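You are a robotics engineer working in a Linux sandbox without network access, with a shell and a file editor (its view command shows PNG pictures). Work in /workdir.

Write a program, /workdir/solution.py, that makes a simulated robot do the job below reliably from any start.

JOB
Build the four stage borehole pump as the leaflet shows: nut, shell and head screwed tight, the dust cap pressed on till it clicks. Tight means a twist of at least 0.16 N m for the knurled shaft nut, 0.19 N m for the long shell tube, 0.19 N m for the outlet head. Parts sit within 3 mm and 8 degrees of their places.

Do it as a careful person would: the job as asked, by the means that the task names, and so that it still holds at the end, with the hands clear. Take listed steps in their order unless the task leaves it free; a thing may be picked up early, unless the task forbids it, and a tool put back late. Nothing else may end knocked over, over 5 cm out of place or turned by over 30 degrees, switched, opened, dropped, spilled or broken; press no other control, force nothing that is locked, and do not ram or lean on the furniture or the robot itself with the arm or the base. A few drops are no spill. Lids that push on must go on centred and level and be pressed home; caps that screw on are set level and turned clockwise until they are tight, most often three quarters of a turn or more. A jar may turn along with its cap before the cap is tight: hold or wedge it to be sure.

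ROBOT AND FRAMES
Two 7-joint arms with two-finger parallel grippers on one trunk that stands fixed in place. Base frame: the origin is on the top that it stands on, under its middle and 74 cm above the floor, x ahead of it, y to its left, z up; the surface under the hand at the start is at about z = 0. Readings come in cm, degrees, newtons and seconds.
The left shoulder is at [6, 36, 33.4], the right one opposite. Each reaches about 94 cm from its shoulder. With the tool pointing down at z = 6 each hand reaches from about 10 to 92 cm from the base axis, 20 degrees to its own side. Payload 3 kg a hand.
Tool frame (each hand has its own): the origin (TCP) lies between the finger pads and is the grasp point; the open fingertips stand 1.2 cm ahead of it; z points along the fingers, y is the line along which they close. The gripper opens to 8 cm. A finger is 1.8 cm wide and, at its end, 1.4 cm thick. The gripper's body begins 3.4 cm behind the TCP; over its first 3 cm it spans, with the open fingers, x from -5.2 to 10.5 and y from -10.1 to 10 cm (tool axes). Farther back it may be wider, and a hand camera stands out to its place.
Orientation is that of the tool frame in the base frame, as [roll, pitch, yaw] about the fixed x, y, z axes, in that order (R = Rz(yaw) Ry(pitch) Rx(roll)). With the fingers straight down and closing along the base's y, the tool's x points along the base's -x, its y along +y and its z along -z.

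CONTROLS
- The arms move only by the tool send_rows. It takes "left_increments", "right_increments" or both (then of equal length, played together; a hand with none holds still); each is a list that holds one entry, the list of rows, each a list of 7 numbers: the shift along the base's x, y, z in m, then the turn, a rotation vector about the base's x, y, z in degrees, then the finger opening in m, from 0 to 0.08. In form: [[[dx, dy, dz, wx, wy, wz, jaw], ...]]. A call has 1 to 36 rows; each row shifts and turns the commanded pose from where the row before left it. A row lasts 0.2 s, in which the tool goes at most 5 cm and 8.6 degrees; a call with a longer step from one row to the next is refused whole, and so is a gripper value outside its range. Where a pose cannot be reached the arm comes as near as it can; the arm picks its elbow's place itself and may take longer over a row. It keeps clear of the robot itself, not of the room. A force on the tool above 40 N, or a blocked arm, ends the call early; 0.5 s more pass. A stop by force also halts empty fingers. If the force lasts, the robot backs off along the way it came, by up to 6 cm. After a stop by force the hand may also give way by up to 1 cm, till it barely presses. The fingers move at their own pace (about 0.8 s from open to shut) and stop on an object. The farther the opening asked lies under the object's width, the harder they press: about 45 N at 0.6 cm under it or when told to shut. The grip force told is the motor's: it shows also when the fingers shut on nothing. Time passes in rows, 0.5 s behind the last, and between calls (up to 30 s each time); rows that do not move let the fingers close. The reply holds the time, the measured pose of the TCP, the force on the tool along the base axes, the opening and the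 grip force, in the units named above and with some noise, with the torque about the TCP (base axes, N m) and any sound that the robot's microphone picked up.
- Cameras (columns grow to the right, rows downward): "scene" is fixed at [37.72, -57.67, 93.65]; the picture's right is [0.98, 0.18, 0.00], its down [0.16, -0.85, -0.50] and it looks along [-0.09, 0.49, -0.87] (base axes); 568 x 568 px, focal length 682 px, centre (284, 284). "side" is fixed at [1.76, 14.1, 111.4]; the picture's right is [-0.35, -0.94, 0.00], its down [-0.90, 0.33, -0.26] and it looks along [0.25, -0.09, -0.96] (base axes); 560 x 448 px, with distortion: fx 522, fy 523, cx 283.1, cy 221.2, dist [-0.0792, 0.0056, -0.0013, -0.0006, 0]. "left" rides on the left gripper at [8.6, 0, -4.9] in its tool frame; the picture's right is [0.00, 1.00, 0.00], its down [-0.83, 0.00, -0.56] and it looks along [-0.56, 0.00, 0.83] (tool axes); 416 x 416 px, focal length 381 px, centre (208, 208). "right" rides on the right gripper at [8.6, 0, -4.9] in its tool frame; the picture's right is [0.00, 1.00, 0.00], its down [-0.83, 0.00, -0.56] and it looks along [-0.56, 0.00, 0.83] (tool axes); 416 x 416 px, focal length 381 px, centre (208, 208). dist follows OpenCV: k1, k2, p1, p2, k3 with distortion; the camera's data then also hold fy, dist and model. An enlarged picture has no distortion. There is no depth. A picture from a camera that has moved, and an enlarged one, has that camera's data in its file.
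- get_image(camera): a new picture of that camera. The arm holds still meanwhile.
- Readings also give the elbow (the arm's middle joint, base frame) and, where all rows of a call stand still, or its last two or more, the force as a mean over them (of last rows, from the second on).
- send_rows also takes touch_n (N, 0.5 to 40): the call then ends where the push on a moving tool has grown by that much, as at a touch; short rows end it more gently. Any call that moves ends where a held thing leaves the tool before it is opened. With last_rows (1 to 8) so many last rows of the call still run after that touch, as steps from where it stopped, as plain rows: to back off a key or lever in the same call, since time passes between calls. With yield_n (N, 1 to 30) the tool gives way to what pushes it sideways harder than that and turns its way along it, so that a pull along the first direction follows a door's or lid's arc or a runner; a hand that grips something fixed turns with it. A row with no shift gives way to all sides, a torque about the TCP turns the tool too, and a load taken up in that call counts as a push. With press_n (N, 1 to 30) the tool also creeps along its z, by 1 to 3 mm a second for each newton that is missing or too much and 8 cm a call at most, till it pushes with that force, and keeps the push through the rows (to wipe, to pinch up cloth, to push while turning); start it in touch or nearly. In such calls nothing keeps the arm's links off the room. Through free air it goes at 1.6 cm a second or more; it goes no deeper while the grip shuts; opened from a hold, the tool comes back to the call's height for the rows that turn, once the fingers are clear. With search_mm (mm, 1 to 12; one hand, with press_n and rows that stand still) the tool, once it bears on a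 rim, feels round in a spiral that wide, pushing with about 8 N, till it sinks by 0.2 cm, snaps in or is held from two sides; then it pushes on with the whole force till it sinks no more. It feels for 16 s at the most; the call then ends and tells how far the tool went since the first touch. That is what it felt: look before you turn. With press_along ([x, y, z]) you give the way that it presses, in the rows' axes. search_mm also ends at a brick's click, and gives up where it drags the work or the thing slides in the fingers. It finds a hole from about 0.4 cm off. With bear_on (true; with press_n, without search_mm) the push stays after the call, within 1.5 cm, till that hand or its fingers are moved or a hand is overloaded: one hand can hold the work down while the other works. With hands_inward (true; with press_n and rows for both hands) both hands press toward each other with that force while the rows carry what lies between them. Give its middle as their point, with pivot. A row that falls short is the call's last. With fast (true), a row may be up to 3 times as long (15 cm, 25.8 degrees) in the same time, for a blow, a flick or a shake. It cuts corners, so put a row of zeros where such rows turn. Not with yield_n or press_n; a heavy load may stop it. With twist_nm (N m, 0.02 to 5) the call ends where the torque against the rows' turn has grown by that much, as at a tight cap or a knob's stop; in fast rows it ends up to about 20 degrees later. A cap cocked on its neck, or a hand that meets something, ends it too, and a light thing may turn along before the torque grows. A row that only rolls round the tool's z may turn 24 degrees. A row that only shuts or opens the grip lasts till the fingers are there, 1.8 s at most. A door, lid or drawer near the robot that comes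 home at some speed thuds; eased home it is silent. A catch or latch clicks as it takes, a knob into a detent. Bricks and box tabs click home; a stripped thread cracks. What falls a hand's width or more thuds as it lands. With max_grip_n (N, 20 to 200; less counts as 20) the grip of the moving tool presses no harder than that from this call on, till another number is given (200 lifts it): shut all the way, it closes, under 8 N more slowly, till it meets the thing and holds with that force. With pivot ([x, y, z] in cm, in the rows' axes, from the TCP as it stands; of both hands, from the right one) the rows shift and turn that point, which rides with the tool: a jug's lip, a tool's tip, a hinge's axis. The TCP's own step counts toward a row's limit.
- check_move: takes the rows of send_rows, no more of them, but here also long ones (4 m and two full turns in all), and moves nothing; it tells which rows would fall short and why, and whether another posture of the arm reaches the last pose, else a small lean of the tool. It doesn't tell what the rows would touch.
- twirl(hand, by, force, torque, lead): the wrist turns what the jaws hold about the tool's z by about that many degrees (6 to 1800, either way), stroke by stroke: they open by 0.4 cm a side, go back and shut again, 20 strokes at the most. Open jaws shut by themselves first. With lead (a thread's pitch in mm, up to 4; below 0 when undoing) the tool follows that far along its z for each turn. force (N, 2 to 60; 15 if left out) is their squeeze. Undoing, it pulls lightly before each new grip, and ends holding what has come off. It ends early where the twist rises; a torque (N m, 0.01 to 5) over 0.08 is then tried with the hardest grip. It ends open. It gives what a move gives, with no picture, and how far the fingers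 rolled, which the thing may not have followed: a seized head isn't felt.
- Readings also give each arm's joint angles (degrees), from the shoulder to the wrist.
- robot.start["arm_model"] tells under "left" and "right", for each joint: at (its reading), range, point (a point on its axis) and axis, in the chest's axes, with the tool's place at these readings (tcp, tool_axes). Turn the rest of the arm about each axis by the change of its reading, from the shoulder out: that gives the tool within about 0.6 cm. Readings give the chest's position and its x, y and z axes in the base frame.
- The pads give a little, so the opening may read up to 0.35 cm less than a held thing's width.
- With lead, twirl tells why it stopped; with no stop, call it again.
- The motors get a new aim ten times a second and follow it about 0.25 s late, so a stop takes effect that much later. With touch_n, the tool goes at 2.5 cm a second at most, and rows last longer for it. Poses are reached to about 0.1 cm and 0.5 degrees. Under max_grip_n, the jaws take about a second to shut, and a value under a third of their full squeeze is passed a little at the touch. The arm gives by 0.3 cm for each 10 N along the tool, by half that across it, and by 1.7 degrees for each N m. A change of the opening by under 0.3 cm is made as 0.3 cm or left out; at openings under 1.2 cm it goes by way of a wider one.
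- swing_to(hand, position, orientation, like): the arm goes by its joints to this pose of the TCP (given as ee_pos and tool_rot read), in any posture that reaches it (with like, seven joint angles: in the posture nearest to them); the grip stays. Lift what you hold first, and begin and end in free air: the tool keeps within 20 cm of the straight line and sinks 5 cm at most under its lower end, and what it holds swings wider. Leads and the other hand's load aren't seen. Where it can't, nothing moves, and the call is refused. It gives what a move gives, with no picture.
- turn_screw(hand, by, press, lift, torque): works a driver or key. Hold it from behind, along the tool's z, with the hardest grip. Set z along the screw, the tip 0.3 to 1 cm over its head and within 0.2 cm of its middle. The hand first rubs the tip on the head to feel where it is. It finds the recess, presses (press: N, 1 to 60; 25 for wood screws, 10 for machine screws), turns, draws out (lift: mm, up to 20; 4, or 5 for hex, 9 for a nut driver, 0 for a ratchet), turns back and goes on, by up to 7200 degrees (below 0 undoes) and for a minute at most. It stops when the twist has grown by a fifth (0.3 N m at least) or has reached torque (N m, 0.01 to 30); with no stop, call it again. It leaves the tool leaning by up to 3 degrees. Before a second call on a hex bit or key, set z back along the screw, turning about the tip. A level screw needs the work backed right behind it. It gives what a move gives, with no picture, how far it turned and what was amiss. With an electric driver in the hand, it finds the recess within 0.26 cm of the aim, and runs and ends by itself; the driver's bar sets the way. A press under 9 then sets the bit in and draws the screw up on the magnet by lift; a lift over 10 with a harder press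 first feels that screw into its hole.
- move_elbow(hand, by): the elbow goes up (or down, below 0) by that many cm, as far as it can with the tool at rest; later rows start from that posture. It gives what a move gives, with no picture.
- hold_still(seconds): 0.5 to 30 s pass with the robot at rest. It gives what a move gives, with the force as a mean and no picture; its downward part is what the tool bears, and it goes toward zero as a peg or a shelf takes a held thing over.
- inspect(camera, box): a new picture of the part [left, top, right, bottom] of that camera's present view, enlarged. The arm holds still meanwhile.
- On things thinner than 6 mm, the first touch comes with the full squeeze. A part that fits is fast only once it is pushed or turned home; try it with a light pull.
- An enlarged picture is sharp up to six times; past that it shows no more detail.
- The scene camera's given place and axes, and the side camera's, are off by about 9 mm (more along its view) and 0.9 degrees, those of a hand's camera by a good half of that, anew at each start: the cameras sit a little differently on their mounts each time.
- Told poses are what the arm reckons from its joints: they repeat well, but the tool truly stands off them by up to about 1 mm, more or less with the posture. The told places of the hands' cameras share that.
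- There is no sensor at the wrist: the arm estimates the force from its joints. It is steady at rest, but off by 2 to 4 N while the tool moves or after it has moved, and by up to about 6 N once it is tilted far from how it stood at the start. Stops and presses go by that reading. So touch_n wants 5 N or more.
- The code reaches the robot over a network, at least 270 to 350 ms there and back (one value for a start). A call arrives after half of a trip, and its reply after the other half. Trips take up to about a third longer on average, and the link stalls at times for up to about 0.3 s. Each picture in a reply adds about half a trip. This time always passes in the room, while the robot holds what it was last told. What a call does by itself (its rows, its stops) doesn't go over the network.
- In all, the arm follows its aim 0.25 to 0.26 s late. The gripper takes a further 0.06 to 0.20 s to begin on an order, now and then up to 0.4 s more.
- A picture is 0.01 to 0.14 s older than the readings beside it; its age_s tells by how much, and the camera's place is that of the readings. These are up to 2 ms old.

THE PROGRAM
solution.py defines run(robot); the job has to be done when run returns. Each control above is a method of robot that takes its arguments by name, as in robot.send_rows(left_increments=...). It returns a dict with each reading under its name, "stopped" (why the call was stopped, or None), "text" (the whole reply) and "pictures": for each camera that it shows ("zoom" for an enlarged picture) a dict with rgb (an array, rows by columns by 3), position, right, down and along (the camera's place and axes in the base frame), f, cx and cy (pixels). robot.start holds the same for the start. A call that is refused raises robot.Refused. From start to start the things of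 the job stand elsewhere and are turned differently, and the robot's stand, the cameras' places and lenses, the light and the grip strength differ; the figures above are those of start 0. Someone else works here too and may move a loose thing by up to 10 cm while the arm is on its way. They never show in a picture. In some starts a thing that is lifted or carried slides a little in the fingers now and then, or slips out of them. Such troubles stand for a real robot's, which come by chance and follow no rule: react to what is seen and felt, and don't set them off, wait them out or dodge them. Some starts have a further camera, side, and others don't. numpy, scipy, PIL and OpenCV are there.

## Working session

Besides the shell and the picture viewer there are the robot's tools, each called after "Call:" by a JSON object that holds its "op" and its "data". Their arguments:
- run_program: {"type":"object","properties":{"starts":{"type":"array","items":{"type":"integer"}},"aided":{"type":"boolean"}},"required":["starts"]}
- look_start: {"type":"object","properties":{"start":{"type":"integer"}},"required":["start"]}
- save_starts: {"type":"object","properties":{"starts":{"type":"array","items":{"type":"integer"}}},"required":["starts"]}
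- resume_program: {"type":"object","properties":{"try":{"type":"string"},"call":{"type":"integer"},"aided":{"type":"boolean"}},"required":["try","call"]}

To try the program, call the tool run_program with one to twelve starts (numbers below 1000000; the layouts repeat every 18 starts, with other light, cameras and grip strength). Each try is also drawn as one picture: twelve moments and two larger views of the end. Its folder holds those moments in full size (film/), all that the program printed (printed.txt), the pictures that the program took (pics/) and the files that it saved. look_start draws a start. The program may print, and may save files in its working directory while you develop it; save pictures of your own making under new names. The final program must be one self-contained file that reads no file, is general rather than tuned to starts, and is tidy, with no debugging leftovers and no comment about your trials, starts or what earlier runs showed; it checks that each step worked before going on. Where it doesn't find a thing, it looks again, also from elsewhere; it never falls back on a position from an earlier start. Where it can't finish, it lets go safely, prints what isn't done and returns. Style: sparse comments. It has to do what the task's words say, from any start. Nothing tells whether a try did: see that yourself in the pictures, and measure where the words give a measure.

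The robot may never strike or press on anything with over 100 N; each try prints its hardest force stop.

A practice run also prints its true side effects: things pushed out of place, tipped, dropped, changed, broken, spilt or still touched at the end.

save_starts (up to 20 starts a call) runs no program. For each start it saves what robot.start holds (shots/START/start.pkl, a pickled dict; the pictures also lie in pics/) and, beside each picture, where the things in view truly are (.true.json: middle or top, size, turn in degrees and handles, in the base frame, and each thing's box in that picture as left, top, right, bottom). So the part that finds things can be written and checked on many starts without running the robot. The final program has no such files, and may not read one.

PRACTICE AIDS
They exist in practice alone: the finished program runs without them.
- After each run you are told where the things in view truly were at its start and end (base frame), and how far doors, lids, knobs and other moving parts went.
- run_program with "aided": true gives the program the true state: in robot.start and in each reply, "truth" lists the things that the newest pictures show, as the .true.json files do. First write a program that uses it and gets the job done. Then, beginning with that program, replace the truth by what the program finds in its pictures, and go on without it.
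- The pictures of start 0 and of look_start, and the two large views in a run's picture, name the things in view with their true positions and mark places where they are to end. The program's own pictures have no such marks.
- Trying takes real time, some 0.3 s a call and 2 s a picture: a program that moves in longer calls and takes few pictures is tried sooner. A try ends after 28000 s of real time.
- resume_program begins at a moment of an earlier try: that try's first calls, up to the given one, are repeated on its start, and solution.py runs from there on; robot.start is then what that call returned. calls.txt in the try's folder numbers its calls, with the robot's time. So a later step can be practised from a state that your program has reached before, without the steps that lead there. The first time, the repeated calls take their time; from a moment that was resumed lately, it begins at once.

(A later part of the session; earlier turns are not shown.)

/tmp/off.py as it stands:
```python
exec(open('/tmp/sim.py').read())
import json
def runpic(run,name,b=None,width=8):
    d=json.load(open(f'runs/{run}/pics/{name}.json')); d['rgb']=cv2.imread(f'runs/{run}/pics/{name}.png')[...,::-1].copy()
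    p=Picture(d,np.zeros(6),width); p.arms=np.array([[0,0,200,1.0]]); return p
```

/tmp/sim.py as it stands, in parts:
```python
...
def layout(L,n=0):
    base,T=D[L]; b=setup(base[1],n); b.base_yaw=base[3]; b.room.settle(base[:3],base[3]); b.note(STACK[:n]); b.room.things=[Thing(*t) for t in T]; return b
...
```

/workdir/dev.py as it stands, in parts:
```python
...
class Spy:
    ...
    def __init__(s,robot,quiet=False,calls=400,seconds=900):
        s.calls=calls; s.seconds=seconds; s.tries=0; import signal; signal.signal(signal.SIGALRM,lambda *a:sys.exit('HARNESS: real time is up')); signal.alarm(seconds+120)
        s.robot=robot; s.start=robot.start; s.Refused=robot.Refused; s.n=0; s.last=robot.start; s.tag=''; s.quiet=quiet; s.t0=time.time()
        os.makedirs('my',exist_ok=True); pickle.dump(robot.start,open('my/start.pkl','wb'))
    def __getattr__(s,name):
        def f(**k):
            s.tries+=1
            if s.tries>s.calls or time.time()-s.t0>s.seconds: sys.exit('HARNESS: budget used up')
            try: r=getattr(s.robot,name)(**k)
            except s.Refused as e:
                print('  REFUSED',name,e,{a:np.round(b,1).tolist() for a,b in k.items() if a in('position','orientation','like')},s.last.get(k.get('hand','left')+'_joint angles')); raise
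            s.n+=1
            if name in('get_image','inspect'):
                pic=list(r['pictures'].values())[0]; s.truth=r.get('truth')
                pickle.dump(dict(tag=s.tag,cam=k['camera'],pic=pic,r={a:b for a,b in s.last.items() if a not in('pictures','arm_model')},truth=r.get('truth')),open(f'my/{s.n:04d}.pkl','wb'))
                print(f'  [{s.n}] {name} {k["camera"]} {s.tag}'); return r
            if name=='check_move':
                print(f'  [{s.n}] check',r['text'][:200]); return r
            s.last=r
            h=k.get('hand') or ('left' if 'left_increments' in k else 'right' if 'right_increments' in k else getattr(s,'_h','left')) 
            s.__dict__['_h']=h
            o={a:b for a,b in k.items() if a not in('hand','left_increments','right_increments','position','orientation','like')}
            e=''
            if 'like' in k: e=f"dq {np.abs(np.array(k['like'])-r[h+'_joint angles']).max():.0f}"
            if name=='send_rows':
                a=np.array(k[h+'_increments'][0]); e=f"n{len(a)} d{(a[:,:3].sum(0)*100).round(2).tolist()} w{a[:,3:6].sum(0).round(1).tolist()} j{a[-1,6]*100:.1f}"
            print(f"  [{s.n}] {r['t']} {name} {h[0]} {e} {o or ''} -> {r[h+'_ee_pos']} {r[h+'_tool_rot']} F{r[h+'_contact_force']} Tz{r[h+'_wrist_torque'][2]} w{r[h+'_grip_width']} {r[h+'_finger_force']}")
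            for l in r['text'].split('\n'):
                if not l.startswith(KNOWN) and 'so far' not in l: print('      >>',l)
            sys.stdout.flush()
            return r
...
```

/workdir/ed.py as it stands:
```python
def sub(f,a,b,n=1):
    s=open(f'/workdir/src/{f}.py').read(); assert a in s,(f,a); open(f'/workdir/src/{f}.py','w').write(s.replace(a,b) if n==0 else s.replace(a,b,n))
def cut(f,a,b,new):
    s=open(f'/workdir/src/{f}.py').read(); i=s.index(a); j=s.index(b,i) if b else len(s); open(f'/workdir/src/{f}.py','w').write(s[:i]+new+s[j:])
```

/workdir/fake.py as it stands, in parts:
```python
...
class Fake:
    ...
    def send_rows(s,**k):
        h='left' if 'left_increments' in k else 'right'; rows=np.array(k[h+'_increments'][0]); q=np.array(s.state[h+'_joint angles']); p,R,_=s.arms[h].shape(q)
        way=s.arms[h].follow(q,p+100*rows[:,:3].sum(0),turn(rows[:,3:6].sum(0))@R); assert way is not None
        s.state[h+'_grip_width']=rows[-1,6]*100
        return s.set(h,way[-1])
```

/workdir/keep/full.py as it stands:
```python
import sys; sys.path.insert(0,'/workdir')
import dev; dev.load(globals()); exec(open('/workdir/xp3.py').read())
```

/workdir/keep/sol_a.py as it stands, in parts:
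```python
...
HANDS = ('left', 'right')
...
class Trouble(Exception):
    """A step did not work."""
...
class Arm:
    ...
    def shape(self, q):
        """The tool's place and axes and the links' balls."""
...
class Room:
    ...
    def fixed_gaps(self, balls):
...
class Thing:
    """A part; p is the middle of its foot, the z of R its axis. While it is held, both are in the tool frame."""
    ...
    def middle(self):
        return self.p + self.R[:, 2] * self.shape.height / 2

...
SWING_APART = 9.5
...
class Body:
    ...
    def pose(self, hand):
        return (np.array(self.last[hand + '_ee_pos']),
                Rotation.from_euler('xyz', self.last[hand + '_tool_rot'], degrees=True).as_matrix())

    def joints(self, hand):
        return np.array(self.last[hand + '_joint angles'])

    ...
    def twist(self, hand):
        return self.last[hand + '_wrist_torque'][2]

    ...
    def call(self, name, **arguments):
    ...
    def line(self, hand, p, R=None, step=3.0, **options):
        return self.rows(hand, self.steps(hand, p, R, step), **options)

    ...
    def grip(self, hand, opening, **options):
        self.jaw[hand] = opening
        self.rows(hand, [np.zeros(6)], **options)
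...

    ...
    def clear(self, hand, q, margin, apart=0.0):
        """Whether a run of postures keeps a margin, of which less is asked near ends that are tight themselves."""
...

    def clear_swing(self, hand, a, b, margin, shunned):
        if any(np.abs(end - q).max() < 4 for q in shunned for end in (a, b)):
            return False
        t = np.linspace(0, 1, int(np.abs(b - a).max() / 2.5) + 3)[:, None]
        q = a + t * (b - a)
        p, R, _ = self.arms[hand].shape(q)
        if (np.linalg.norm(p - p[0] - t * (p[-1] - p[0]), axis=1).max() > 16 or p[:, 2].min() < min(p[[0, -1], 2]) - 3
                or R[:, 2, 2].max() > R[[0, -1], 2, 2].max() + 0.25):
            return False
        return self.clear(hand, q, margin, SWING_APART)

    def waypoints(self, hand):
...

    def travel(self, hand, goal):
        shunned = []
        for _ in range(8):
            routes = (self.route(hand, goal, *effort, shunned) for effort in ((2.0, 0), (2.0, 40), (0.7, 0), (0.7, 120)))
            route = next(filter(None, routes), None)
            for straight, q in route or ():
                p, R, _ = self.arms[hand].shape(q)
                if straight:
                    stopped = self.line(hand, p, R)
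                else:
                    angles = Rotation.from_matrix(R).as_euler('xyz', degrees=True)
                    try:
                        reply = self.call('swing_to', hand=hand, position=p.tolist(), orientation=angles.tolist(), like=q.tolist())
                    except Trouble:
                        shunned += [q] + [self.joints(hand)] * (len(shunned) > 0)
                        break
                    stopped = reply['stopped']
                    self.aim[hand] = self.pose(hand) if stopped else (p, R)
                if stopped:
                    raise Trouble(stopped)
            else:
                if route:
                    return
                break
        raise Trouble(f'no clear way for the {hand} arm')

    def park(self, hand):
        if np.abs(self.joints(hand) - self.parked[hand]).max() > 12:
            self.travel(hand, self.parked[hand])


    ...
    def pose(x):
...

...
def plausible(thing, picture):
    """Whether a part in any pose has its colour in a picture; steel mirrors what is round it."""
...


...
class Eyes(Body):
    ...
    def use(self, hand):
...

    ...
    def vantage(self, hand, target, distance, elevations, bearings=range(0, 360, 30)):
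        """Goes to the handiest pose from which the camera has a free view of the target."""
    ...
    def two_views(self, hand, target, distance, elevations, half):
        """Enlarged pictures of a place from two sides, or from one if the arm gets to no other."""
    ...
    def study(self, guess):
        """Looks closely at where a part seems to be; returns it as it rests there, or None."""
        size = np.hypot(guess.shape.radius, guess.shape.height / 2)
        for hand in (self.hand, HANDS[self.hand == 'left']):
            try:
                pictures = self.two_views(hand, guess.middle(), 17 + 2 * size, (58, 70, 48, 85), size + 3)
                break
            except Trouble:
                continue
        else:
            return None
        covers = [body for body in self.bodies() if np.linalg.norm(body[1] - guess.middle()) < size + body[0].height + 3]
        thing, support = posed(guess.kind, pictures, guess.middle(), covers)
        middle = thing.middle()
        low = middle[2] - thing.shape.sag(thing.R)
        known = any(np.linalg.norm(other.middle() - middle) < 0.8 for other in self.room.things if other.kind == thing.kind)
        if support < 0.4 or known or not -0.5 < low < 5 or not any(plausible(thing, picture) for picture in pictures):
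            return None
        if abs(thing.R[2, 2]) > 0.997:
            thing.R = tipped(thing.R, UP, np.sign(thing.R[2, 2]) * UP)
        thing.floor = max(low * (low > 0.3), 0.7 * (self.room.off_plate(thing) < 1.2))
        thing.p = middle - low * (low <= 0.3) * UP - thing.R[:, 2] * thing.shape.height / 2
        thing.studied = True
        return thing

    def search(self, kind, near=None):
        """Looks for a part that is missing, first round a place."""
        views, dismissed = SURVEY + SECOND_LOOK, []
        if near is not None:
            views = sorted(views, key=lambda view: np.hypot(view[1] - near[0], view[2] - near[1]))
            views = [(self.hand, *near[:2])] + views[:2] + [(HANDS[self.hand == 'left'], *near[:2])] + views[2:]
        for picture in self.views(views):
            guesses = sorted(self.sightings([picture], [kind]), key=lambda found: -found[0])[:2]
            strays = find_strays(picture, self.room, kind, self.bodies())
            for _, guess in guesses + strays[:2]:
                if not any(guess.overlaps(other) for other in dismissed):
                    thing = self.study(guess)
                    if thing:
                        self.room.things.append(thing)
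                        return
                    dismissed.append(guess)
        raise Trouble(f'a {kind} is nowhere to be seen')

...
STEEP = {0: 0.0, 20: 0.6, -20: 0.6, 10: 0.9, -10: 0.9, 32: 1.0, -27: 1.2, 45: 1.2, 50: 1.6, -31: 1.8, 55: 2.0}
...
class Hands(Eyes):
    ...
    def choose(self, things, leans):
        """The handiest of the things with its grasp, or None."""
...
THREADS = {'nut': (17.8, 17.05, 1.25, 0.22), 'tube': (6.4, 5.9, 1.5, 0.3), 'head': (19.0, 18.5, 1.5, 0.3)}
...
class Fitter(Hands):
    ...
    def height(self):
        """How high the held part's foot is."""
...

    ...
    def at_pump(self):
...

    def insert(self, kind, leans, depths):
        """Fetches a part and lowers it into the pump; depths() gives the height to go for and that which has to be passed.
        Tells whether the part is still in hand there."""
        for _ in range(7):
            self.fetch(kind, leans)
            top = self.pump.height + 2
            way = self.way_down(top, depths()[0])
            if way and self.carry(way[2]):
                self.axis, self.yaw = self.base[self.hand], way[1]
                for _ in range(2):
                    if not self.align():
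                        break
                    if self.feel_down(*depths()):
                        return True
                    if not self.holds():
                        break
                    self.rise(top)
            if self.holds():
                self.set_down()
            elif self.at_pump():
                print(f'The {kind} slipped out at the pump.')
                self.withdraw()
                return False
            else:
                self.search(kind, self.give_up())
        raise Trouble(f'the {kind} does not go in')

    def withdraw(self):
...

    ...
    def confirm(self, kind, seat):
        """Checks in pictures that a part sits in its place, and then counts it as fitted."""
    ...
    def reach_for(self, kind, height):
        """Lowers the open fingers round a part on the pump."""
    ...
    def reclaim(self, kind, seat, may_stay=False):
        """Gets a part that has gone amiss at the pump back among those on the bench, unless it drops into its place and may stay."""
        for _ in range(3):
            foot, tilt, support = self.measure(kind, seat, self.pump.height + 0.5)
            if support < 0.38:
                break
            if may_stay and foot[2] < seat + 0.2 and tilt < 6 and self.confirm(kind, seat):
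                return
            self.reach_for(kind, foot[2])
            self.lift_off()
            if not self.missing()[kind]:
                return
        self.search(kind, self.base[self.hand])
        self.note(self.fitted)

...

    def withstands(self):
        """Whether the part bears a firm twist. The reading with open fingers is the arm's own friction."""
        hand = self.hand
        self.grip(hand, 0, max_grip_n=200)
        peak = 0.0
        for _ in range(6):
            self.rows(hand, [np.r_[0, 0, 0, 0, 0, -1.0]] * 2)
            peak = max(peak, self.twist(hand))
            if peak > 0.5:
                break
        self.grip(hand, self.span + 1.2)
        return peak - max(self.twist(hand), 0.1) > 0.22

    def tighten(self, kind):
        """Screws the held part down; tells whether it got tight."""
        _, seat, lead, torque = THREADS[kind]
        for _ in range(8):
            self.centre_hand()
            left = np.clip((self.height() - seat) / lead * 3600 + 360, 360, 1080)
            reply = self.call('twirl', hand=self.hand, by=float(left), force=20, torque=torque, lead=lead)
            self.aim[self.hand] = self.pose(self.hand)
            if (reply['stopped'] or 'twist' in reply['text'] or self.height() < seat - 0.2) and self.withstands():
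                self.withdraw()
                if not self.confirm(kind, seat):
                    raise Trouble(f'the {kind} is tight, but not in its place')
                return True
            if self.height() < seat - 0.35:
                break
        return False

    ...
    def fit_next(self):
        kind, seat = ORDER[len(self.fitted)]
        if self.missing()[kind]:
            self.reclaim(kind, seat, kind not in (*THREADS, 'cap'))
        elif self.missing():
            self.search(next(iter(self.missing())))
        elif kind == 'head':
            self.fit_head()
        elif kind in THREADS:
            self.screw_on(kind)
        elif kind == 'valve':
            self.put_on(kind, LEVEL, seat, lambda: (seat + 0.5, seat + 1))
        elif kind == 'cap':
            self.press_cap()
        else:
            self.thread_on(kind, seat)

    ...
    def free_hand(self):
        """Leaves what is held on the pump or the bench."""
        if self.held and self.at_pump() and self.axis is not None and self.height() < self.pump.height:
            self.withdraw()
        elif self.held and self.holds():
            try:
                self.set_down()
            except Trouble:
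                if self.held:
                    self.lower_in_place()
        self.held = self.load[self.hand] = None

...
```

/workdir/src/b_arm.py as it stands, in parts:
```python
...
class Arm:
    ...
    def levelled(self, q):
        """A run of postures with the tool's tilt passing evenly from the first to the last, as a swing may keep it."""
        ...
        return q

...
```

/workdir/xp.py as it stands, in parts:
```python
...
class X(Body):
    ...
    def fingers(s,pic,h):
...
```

View /workdir/v/a.png

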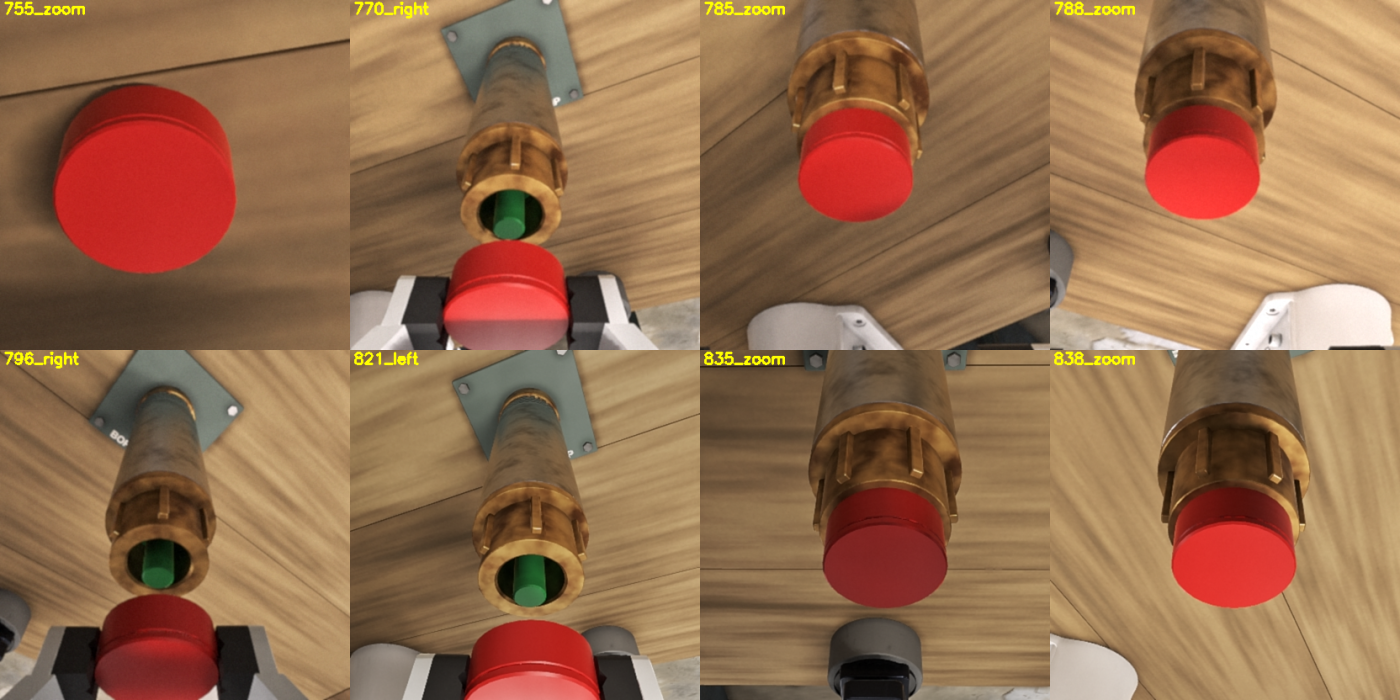

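```bash
cd /workdir && for d in runs/04[0-4]_start*/my/log.txt; do grep -q 'sunk cap' $d || continue; echo -n "$(echo $d | cut -d/ -f2 | cut -c1-3,10-): "; sed -n '/sunk cap/,$p' $d | grep -E "sunk cap|press_n|heard|searched|measured cap" | sed -E "s/.*press_n': ([0-9]+).* -> \[[^,]*,[^,]*, ([0-9.]*)\].*F\[([^]]*)\].*/P\1 z\2 F\3/; s/.*heard.*/SNAP/; s/sunk cap goal 21.9 at/sunk/" | tr '\n' '|'; echo; done | cut -c1-260
```

```text
04477: sunk 22.53 True|P16 z24.26 F-5.3, 7.1, 16.9|P23 z24.12 F-6.5, 5.4, 21.3|SNAP|measured cap [-0.01  0.   -0.03] 0.3 0.79|
04478: sunk 22.43 True|P16 z24.37 F-3.4, 0.4, 16.1|P23 z24.27 F-5.2, -2.4, 22.5|SNAP|measured cap [-0.01 -0.    0.  ] 0.7 0.72|
04479: sunk 22.38 True|P16 z24.33 F-3.7, 4.8, 15.8|P23 z24.31 F-5.6, 3.0, 22.2|P30 z24.22 F-8.8, 7.2, 29.6|SNAP|measured cap [ 0. -0. -0.] 1.9 0.75|
04482: sunk 22.57 True|P16 z24.22 F-6.1, -6.0, 17.3|SNAP|measured cap [-0.04  0.02  0.02] 1.5 0.75|
04484: sunk 22.75 True|sunk 22.73 True|P8 z24.32 F1.8, 0.8, 1.0|searched to 22.5|P16 z24.29 F-0.9, 2.6, 15.9|P23 z24.16 F-1.8, 6.6, 21.6|SNAP|measured cap [-0.02  0.01  0.01] 1.3 0.79|
04485: sunk 22.36 True|P16 z24.3 F-2.8, -0.2, 14.6|P23 z24.27 F-5.5, 3.1, 22.3|P30 z24.15 F-8.2, 8.9, 28.1|SNAP|measured cap [-0.02 -0.    0.03] 1.3 0.76|
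04487: sunk 22.44 True|P16 z24.29 F0.2, -1.5, 15.7|P23 z23.91 F-4.6, -7.8, 23.5|SNAP|measured cap [-0.02 -0.01 -0.01] 0.2 0.78|
04488: sunk 22.57 True|P16 z24.13 F-6.8, -0.8, 17.0|SNAP|measured cap [ 0.01 -0.01  0.01] 1.5 0.7|
```

```bash
cd /workdir && cat > solution.py <<'EOF'
import numpy as np
def run(robot):
    def show(tag,r): print(tag,r['right_ee_pos'],r['right_tool_rot'],'T',r['right_wrist_torque'],'F',r['right_contact_force'],'w',r['right_grip_width'],r['stopped'],[l for l in r['text'].splitlines() if 'heard' in l])
    r=robot.start; show('start',r)
    def rows(rs,**k):
        return robot.send_rows(right_increments=[rs],**k)
    r=rows([[0,0,0,0,0,0,0.055]]); show('open',r)
    d=(np.array([38.5,-1,26.6])-r['right_ee_pos'])/100
    r=rows([[0,0,d[2],0,0,0,0.055],[d[0],d[1],0,0,0,0,0.055]]); show('up',r)
    r=rows([[0,0,0,0,0,0,0.01]]); show('shut',r)
    r=rows([[0,0,-0.002,0,0,0,0.01]]*10,touch_n=6); show('touch',r)
    for f in (16,23,30):
        r=rows([[0,0,0,0,0,0,0.01]]*8,press_n=f); show(f,r)
    for i in range(2):
        r=rows([[0,0,-0.001,0,0,0,0.01]]*10,touch_n=33); show('push',r)
EOF
```

```text
(no output)
```

Call:
{"op": "resume_program", "data": {"try": "046_start202", "call": 717}}

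```text
start 202: the program ran to its end; ended at 1572 s after 9 calls; force stops 1, the hardest at 40 N; side effects: bp dust is still touched; picture: runs/056_start202/film.png
truly, at the start (base frame, cm): strainer sleeve middle [24.3, -14.4, 1.4], turned 74.0 degrees; stage bowl middle [19.7, -2.1, 0.8], turned -76.0 degrees; stage impeller middle [30.3, 9.8, 0.9], turned 166.0 degrees; diffuser plate middle [21.1, 19.4, 0.5], turned -175.0 degrees; stage bowl middle [49.6, 38.2, 0.8], turned 164.0 degrees; stage impeller middle [11.8, -11.7, 0.9], turned -63.0 degrees; diffuser plate middle [38.3, 25.6, 0.5], turned 81.0 degrees; stage bowl middle [40.2, 35.3, 0.8], turned 7.0 degrees; stage impeller middle [38.2, -30.8, 0.9], turned -141.0 degrees; diffuser plate middle [46.1, -32.6, 0.5], turned 145.0 degrees; stage bowl middle [48.4, -10.9, 0.8], turned 174.0 degrees; stage impeller middle [39.5, -20.5, 0.9], turned 44.0 degrees; diffuser plate middle [49.0, -22.5, 0.5], turned -165.0 degrees; top bearing middle [28.5, -45.9, 0.7], turned -2.0 degrees; check valve middle [19.4, -26.1, 2.1], turned -53.0 degrees; knurled shaft nut middle [24.3, 8.7, 0.6], turned 175.0 degrees
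truly, at the end (base frame, cm): strainer sleeve middle [38.5, -1.0, 4.4], turned 8.0 degrees; stage bowl middle [38.5, -1.0, 7.6], turned -106.0 degrees; stage impeller middle [38.5, -1.0, 8.2], turned 150.0 degrees; diffuser plate middle [38.6, -1.0, 10.8], turned -167.0 degrees; stage bowl middle [38.5, -1.0, 11.9], turned 103.0 degrees; stage impeller middle [38.5, -1.0, 14.7], turned -86.0 degrees; diffuser plate middle [38.5, -1.0, 13.0], turned 30.0 degrees; stage bowl middle [38.5, -1.0, 9.8], turned -174.0 degrees; stage impeller middle [38.5, -1.0, 12.6], turned -151.0 degrees; diffuser plate middle [38.5, -1.0, 8.7], turned -175.0 degrees; stage bowl middle [38.5, -1.0, 14.1], turned -167.0 degrees; stage impeller middle [34.3, -21.0, 0.9], turned 44.0 degrees; diffuser plate middle [38.5, -1.0, 15.2], turned -137.0 degrees; top bearing middle [38.5, -1.0, 16.2], turned 61.0 degrees; check valve middle [38.8, -0.5, 20.4], turned -132.0 degrees; knurled shaft nut middle [38.5, -1.0, 17.7], turned 136.0 degrees
start [38.67, -0.82, 22.25] [-179.3, -1.0, -20.0] T [-0.11, -0.01, 0.18] F [-2.8, -1.6, 30.2] w 3.64 None []
open [38.66, -0.82, 22.24] [-179.5, -1.0, -20.0] T [0.09, -0.24, 0.12] F [-0.2, 1.6, 1.7] w 5.54 None []
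up [38.4, -1.11, 25.3] [179.8, -0.9, -20.0] T [0.1, -0.06, -0.18] F [0.3, 1.2, 1.2] w 5.54 None []
shut [38.36, -1.14, 25.26] [179.8, -0.9, -20.0] T [0.13, -0.13, -0.13] F [-0.6, 1.6, 0.4] w 1.01 None []
touch [38.34, -1.09, 24.03] [179.8, -0.8, -20.0] T [0.06, -0.15, -0.07] F [-1.3, 1.9, 1.9] w 1.01 stopped in row 9 (right hand): the force on the tool changed by as much as was asked; the commanded pose now lies on the row's line, as far along as the tool got []
16 [38.43, -1.05, 23.98] [-179.8, -1.0, -19.9] T [0.13, -0.04, -0.07] F [-2.6, 0.4, 15.2] w 1.01 None []
23 [38.5, -0.97, 23.95] [-179.6, -1.0, -20.0] T [0.28, -0.14, -0.04] F [-4.6, -2.6, 23.5] w 1.01 None []
30 [38.56, -0.92, 23.96] [-179.3, -1.1, -19.9] T [0.27, -0.24, -0.03] F [-4.8, -1.0, 29.4] w 1.01 None []
push [38.61, -0.84, 24.01] [-179.1, -1.2, -20.0] T [0.23, -0.18, -0.05] F [-1.3, 1.8, 4.1] w 1.01 stopped in row 6 (right hand): the force on the tool passed its limit at 40 N (the readings are from after the stop); the commanded pose is now the measured one []
push [38.7, -0.78, 23.94] [-178.7, -1.4, -20.0] T [0.22, -0.13, 0.02] F [-3.6, -1.6, 23.6] w 1.01 None []
```

```bash
cd /workdir && cp keep/sol_a.py solution.py && cat > /tmp/e.py <<'EOF'
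from ed import *
sub('f_bot','''        t = np.linspace(0, 1, int(np.abs(b - a).max() / 2.5) + 3)[:, None]
        q = a + t * (b - a)
        p, R, _ = self.arms[hand].shape(q)
        if (np.linalg.norm(p - p[0] - t * (p[-1] - p[0]), axis=1).max() > 16 or p[:, 2].min() < min(p[[0, -1], 2]) - 3
                or R[:, 2, 2].max() > R[[0, -1], 2, 2].max() + 0.25):
            return False
        return self.clear(hand, q, margin, SWING_APART)
''','''        q = np.linspace(a, b, int(np.abs(b - a).max() / 2.5) + 3)
        p, R, _ = self.arms[hand].shape(q)
        if (np.linalg.norm(p - np.linspace(p[0], p[-1], len(p)), axis=1).max() > 16 or p[:, 2].min() < min(p[[0, -1], 2]) - 3
                or R[:, 2, 2].max() > R[[0, -1], 2, 2].max() + 0.25):
            return False
        return self.clear(hand, q, margin, SWING_APART) and self.clear(hand, self.arms[hand].levelled(q), margin, SWING_APART - 2)
''')
cut('f_bot','    def travel(','    def park(','''    def swing(self, hand, q):
        p, R, _ = self.arms[hand].shape(q)
        angles = Rotation.from_matrix(R).as_euler('xyz', degrees=True)
        stopped = self.call('swing_to', hand=hand, position=p.tolist(), orientation=angles.tolist(), like=q.tolist())['stopped']
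        self.aim[hand] = self.pose(hand) if stopped else (p, R)
        return stopped

    def travel(self, hand, goal):
        """Follows a route, and plans anew where the elbow has drifted or a swing is refused."""
        shunned = []
        for _ in range(10):
            for margin, tries in ((2.0, 0), (2.0, 40), (0.7, 0), (0.7, 120)):
                route = self.route(hand, goal, margin, tries, shunned)
                if route:
                    break
            else:
                break
            for straight, q in route:
                if not straight and not self.clear_swing(hand, self.joints(hand), q, 0.7 * margin, shunned):
                    print('replanned')  # dev
                    break
                try:
                    stopped = self.line(hand, *self.arms[hand].shape(q)[:2]) if straight else self.swing(hand, q)
                except Trouble:
                    shunned += [q] + [self.joints(hand)] * (len(shunned) > 0)
                    break
                if stopped:
                    raise Trouble(stopped)
            else:
                return
        raise Trouble(f'no clear way for the {hand} arm')

''')
sub('h_eyes','''        for hand in (self.hand, HANDS[self.hand == 'left']):
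            try:
                pictures = self.two_views(hand, guess.middle(), 17 + 2 * size, (58, 70, 48, 85), size + 3)''','''        for distance, hand in itertools.product((17, 26, 38), (self.hand, HANDS[self.hand == 'left'])):
            try:
                pictures = self.two_views(hand, guess.middle(), distance + 2 * size, (58, 70, 48, 85), size + 3)''')
sub('h_eyes','''        if support < 0.4 or known or not -0.5 < low < 5 or not any(plausible(thing, picture) for picture in pictures):''','''        possible = -0.5 < low < 5 and self.room.fixed_gaps(np.r_[middle, 0]) > 0
        if support < 0.4 or known or not possible or not any(plausible(thing, picture) for picture in pictures):''')
sub('h_eyes',"f'a {kind} is nowhere to be seen'","f'the missing {kind} is nowhere to be seen'")
cut('j_job','    def withstands(','    def tighten(','''    def withstands(self):
        """Whether the part bears a firm twist, which is read against the same turn with open fingers."""
        hand = self.hand

        def nudge():
            self.rows(hand, [np.r_[0, 0, 0, 0, 0, -1.0]] * 2)
            return self.twist(hand)

        free, peak = [nudge(), nudge()], -np.inf
        self.grip(hand, 0, max_grip_n=200)
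        for _ in range(6):
            peak = max(peak, nudge())
            if peak > np.mean(free) + 0.45:
                break
        self.grip(hand, self.span + 1.2)
        free += [self.twist(hand), nudge()]
        print('withstands', peak, free)  # dev
        return peak > np.mean(free) + 0.26

''')
sub('j_job','''        """Gets a part that has gone amiss at the pump back among those on the bench, unless it drops into its place and may stay."""''','''        """Gets a part that has gone amiss at the pump back among those on the bench, unless it is in its place and may stay."""''')
sub('j_job','''            if may_stay and foot[2] < seat + 0.2 and tilt < 6 and self.confirm(kind, seat):
                return
            self.reach_for(kind, foot[2])
''','''            stays = may_stay and tilt < 6 and foot[2] < (THREADS[kind][0] - 0.15 if kind in THREADS else seat + 0.2)
            if stays and kind not in THREADS and self.confirm(kind, seat):
                return
            self.reach_for(kind, foot[2])
            if stays and kind in THREADS and self.tighten(kind):
                return
''')
sub('j_job',"self.reclaim(kind, seat, kind not in (*THREADS, 'cap'))","self.reclaim(kind, seat, kind != 'cap')")
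sub('j_job','''        if self.held and self.at_pump() and self.axis is not None and self.height() < self.pump.height:
            self.withdraw()''','''        if self.held and self.threaded():
            self.withdraw()''')
sub('j_job','''    def insert(self, kind''','''    def threaded(self):
        """Whether the held part is on the pump's axis and under its top."""
        p, R = self.pose(self.hand)
        x, y, z = p + R @ self.held.p - self.base[self.hand]
        return np.hypot(x, y) < 0.9 and z < self.pump.height

    def insert(self, kind''')
EOF
python3 - < /tmp/e.py; cat > /tmp/t.py <<'EOF'
exec(open('/tmp/off.py').read())
b=layout(5,8); b.room.things=[t for t in b.room.things if t.kind not in('impeller','sleeve','bowl')]+[Thing('impeller',[10.7,24.8,0])]
t=Thing('impeller',[2,17,0])
size=np.hypot(t.shape.radius,t.shape.height/2)
for d in (26,38):
  for h in HANDS:
    try: b.vantage(h,t.middle(),d+2*size,(58,70,48,85),range(0,360,20)); print(d,h,'ok',b.pose(h)[0].round(),b.joints(h).round())
    except Trouble as e: print(h,e)
b.room.things.append(t)
_,g=b.choose([t],STEEP); b.use(g.hand); b.robot.verbose=True; b.travel(g.hand,g.above)
EOF
time python3 /tmp/t.py
```

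```text
26 left ok [10. 10. 20.] [ 125.  -57.  -59.  171.  -46.   64. -108.]
26 right ok [10. 10. 20.] [-19.  17. 100. 146. -18.  34. -45.]
38 left ok [13.  8. 31.] [  77.  -51.    0.  164.   -1.   64. -142.]
38 right ok [13.  8. 31.] [ 85. -16.  -3. 138.  -3.  59. -56.]
    right [27. 12. 26.] [-16.   2.  82. 129.  -3.  50.   2.]
    right [24. 15. 23.] [-18.  48.  88. 132. -48.  44. -36.]
    right [ 9. 20. 11.] [ 30.  37.  41. 132. -74.  -4.  19.]
    right [ 3. 16. 10.] [ 31.  34.  51. 138. -66.  12.  17.]
real	0m17.329s
user	0m17.157s
sys	0m0.168s
```

```bash
cd /workdir && python3 - <<'EOF'
s=open('dev.py').read()
s=s.replace("""            s.last=r
            h=k""","""            before=s.last; s.last=r
            h=k""")
s=s.replace("""r[h+'_joint angles']).max():.0f}"\n""","""r[h+'_joint angles']).max():.0f}"+(f" from {before[h+'_joint angles']} like {np.round(k['like'],1).tolist()} at {r[h+'_joint angles']}" if r['stopped'] else '')\n""")
open('dev.py','w').write(s)
EOF
grep -n "like" dev.py | cut -c1-200; cat ev.sh; cp keep/full.py solution.py
```

```text
22:                print('  REFUSED',name,e,{a:np.round(b,1).tolist() for a,b in k.items() if a in('position','orientation','like')},s.last.get(k.get('hand','left')+'_joint angles')); raise
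33:            o={a:b for a,b in k.items() if a not in('hand','left_increments','right_increments','position','orientation','like')}
35:            if 'like' in k: e=f"dq {np.abs(np.array(k['like'])-r[h+'_joint angles']).max():.0f}"+(f" from {before[h+'_joint angles']} like {np.round(k['like'],1).tolist()} at {r[h+'_joint angles']}
# events of a run
grep -v "^  \[\|^   tight\|^pump\|^found\|fingers rolled\|strokes\|^phase\|^calibrated\|>> stopped in row.*as was asked" runs/$1*/my/log.txt | cut -c1-${2:-150}
```

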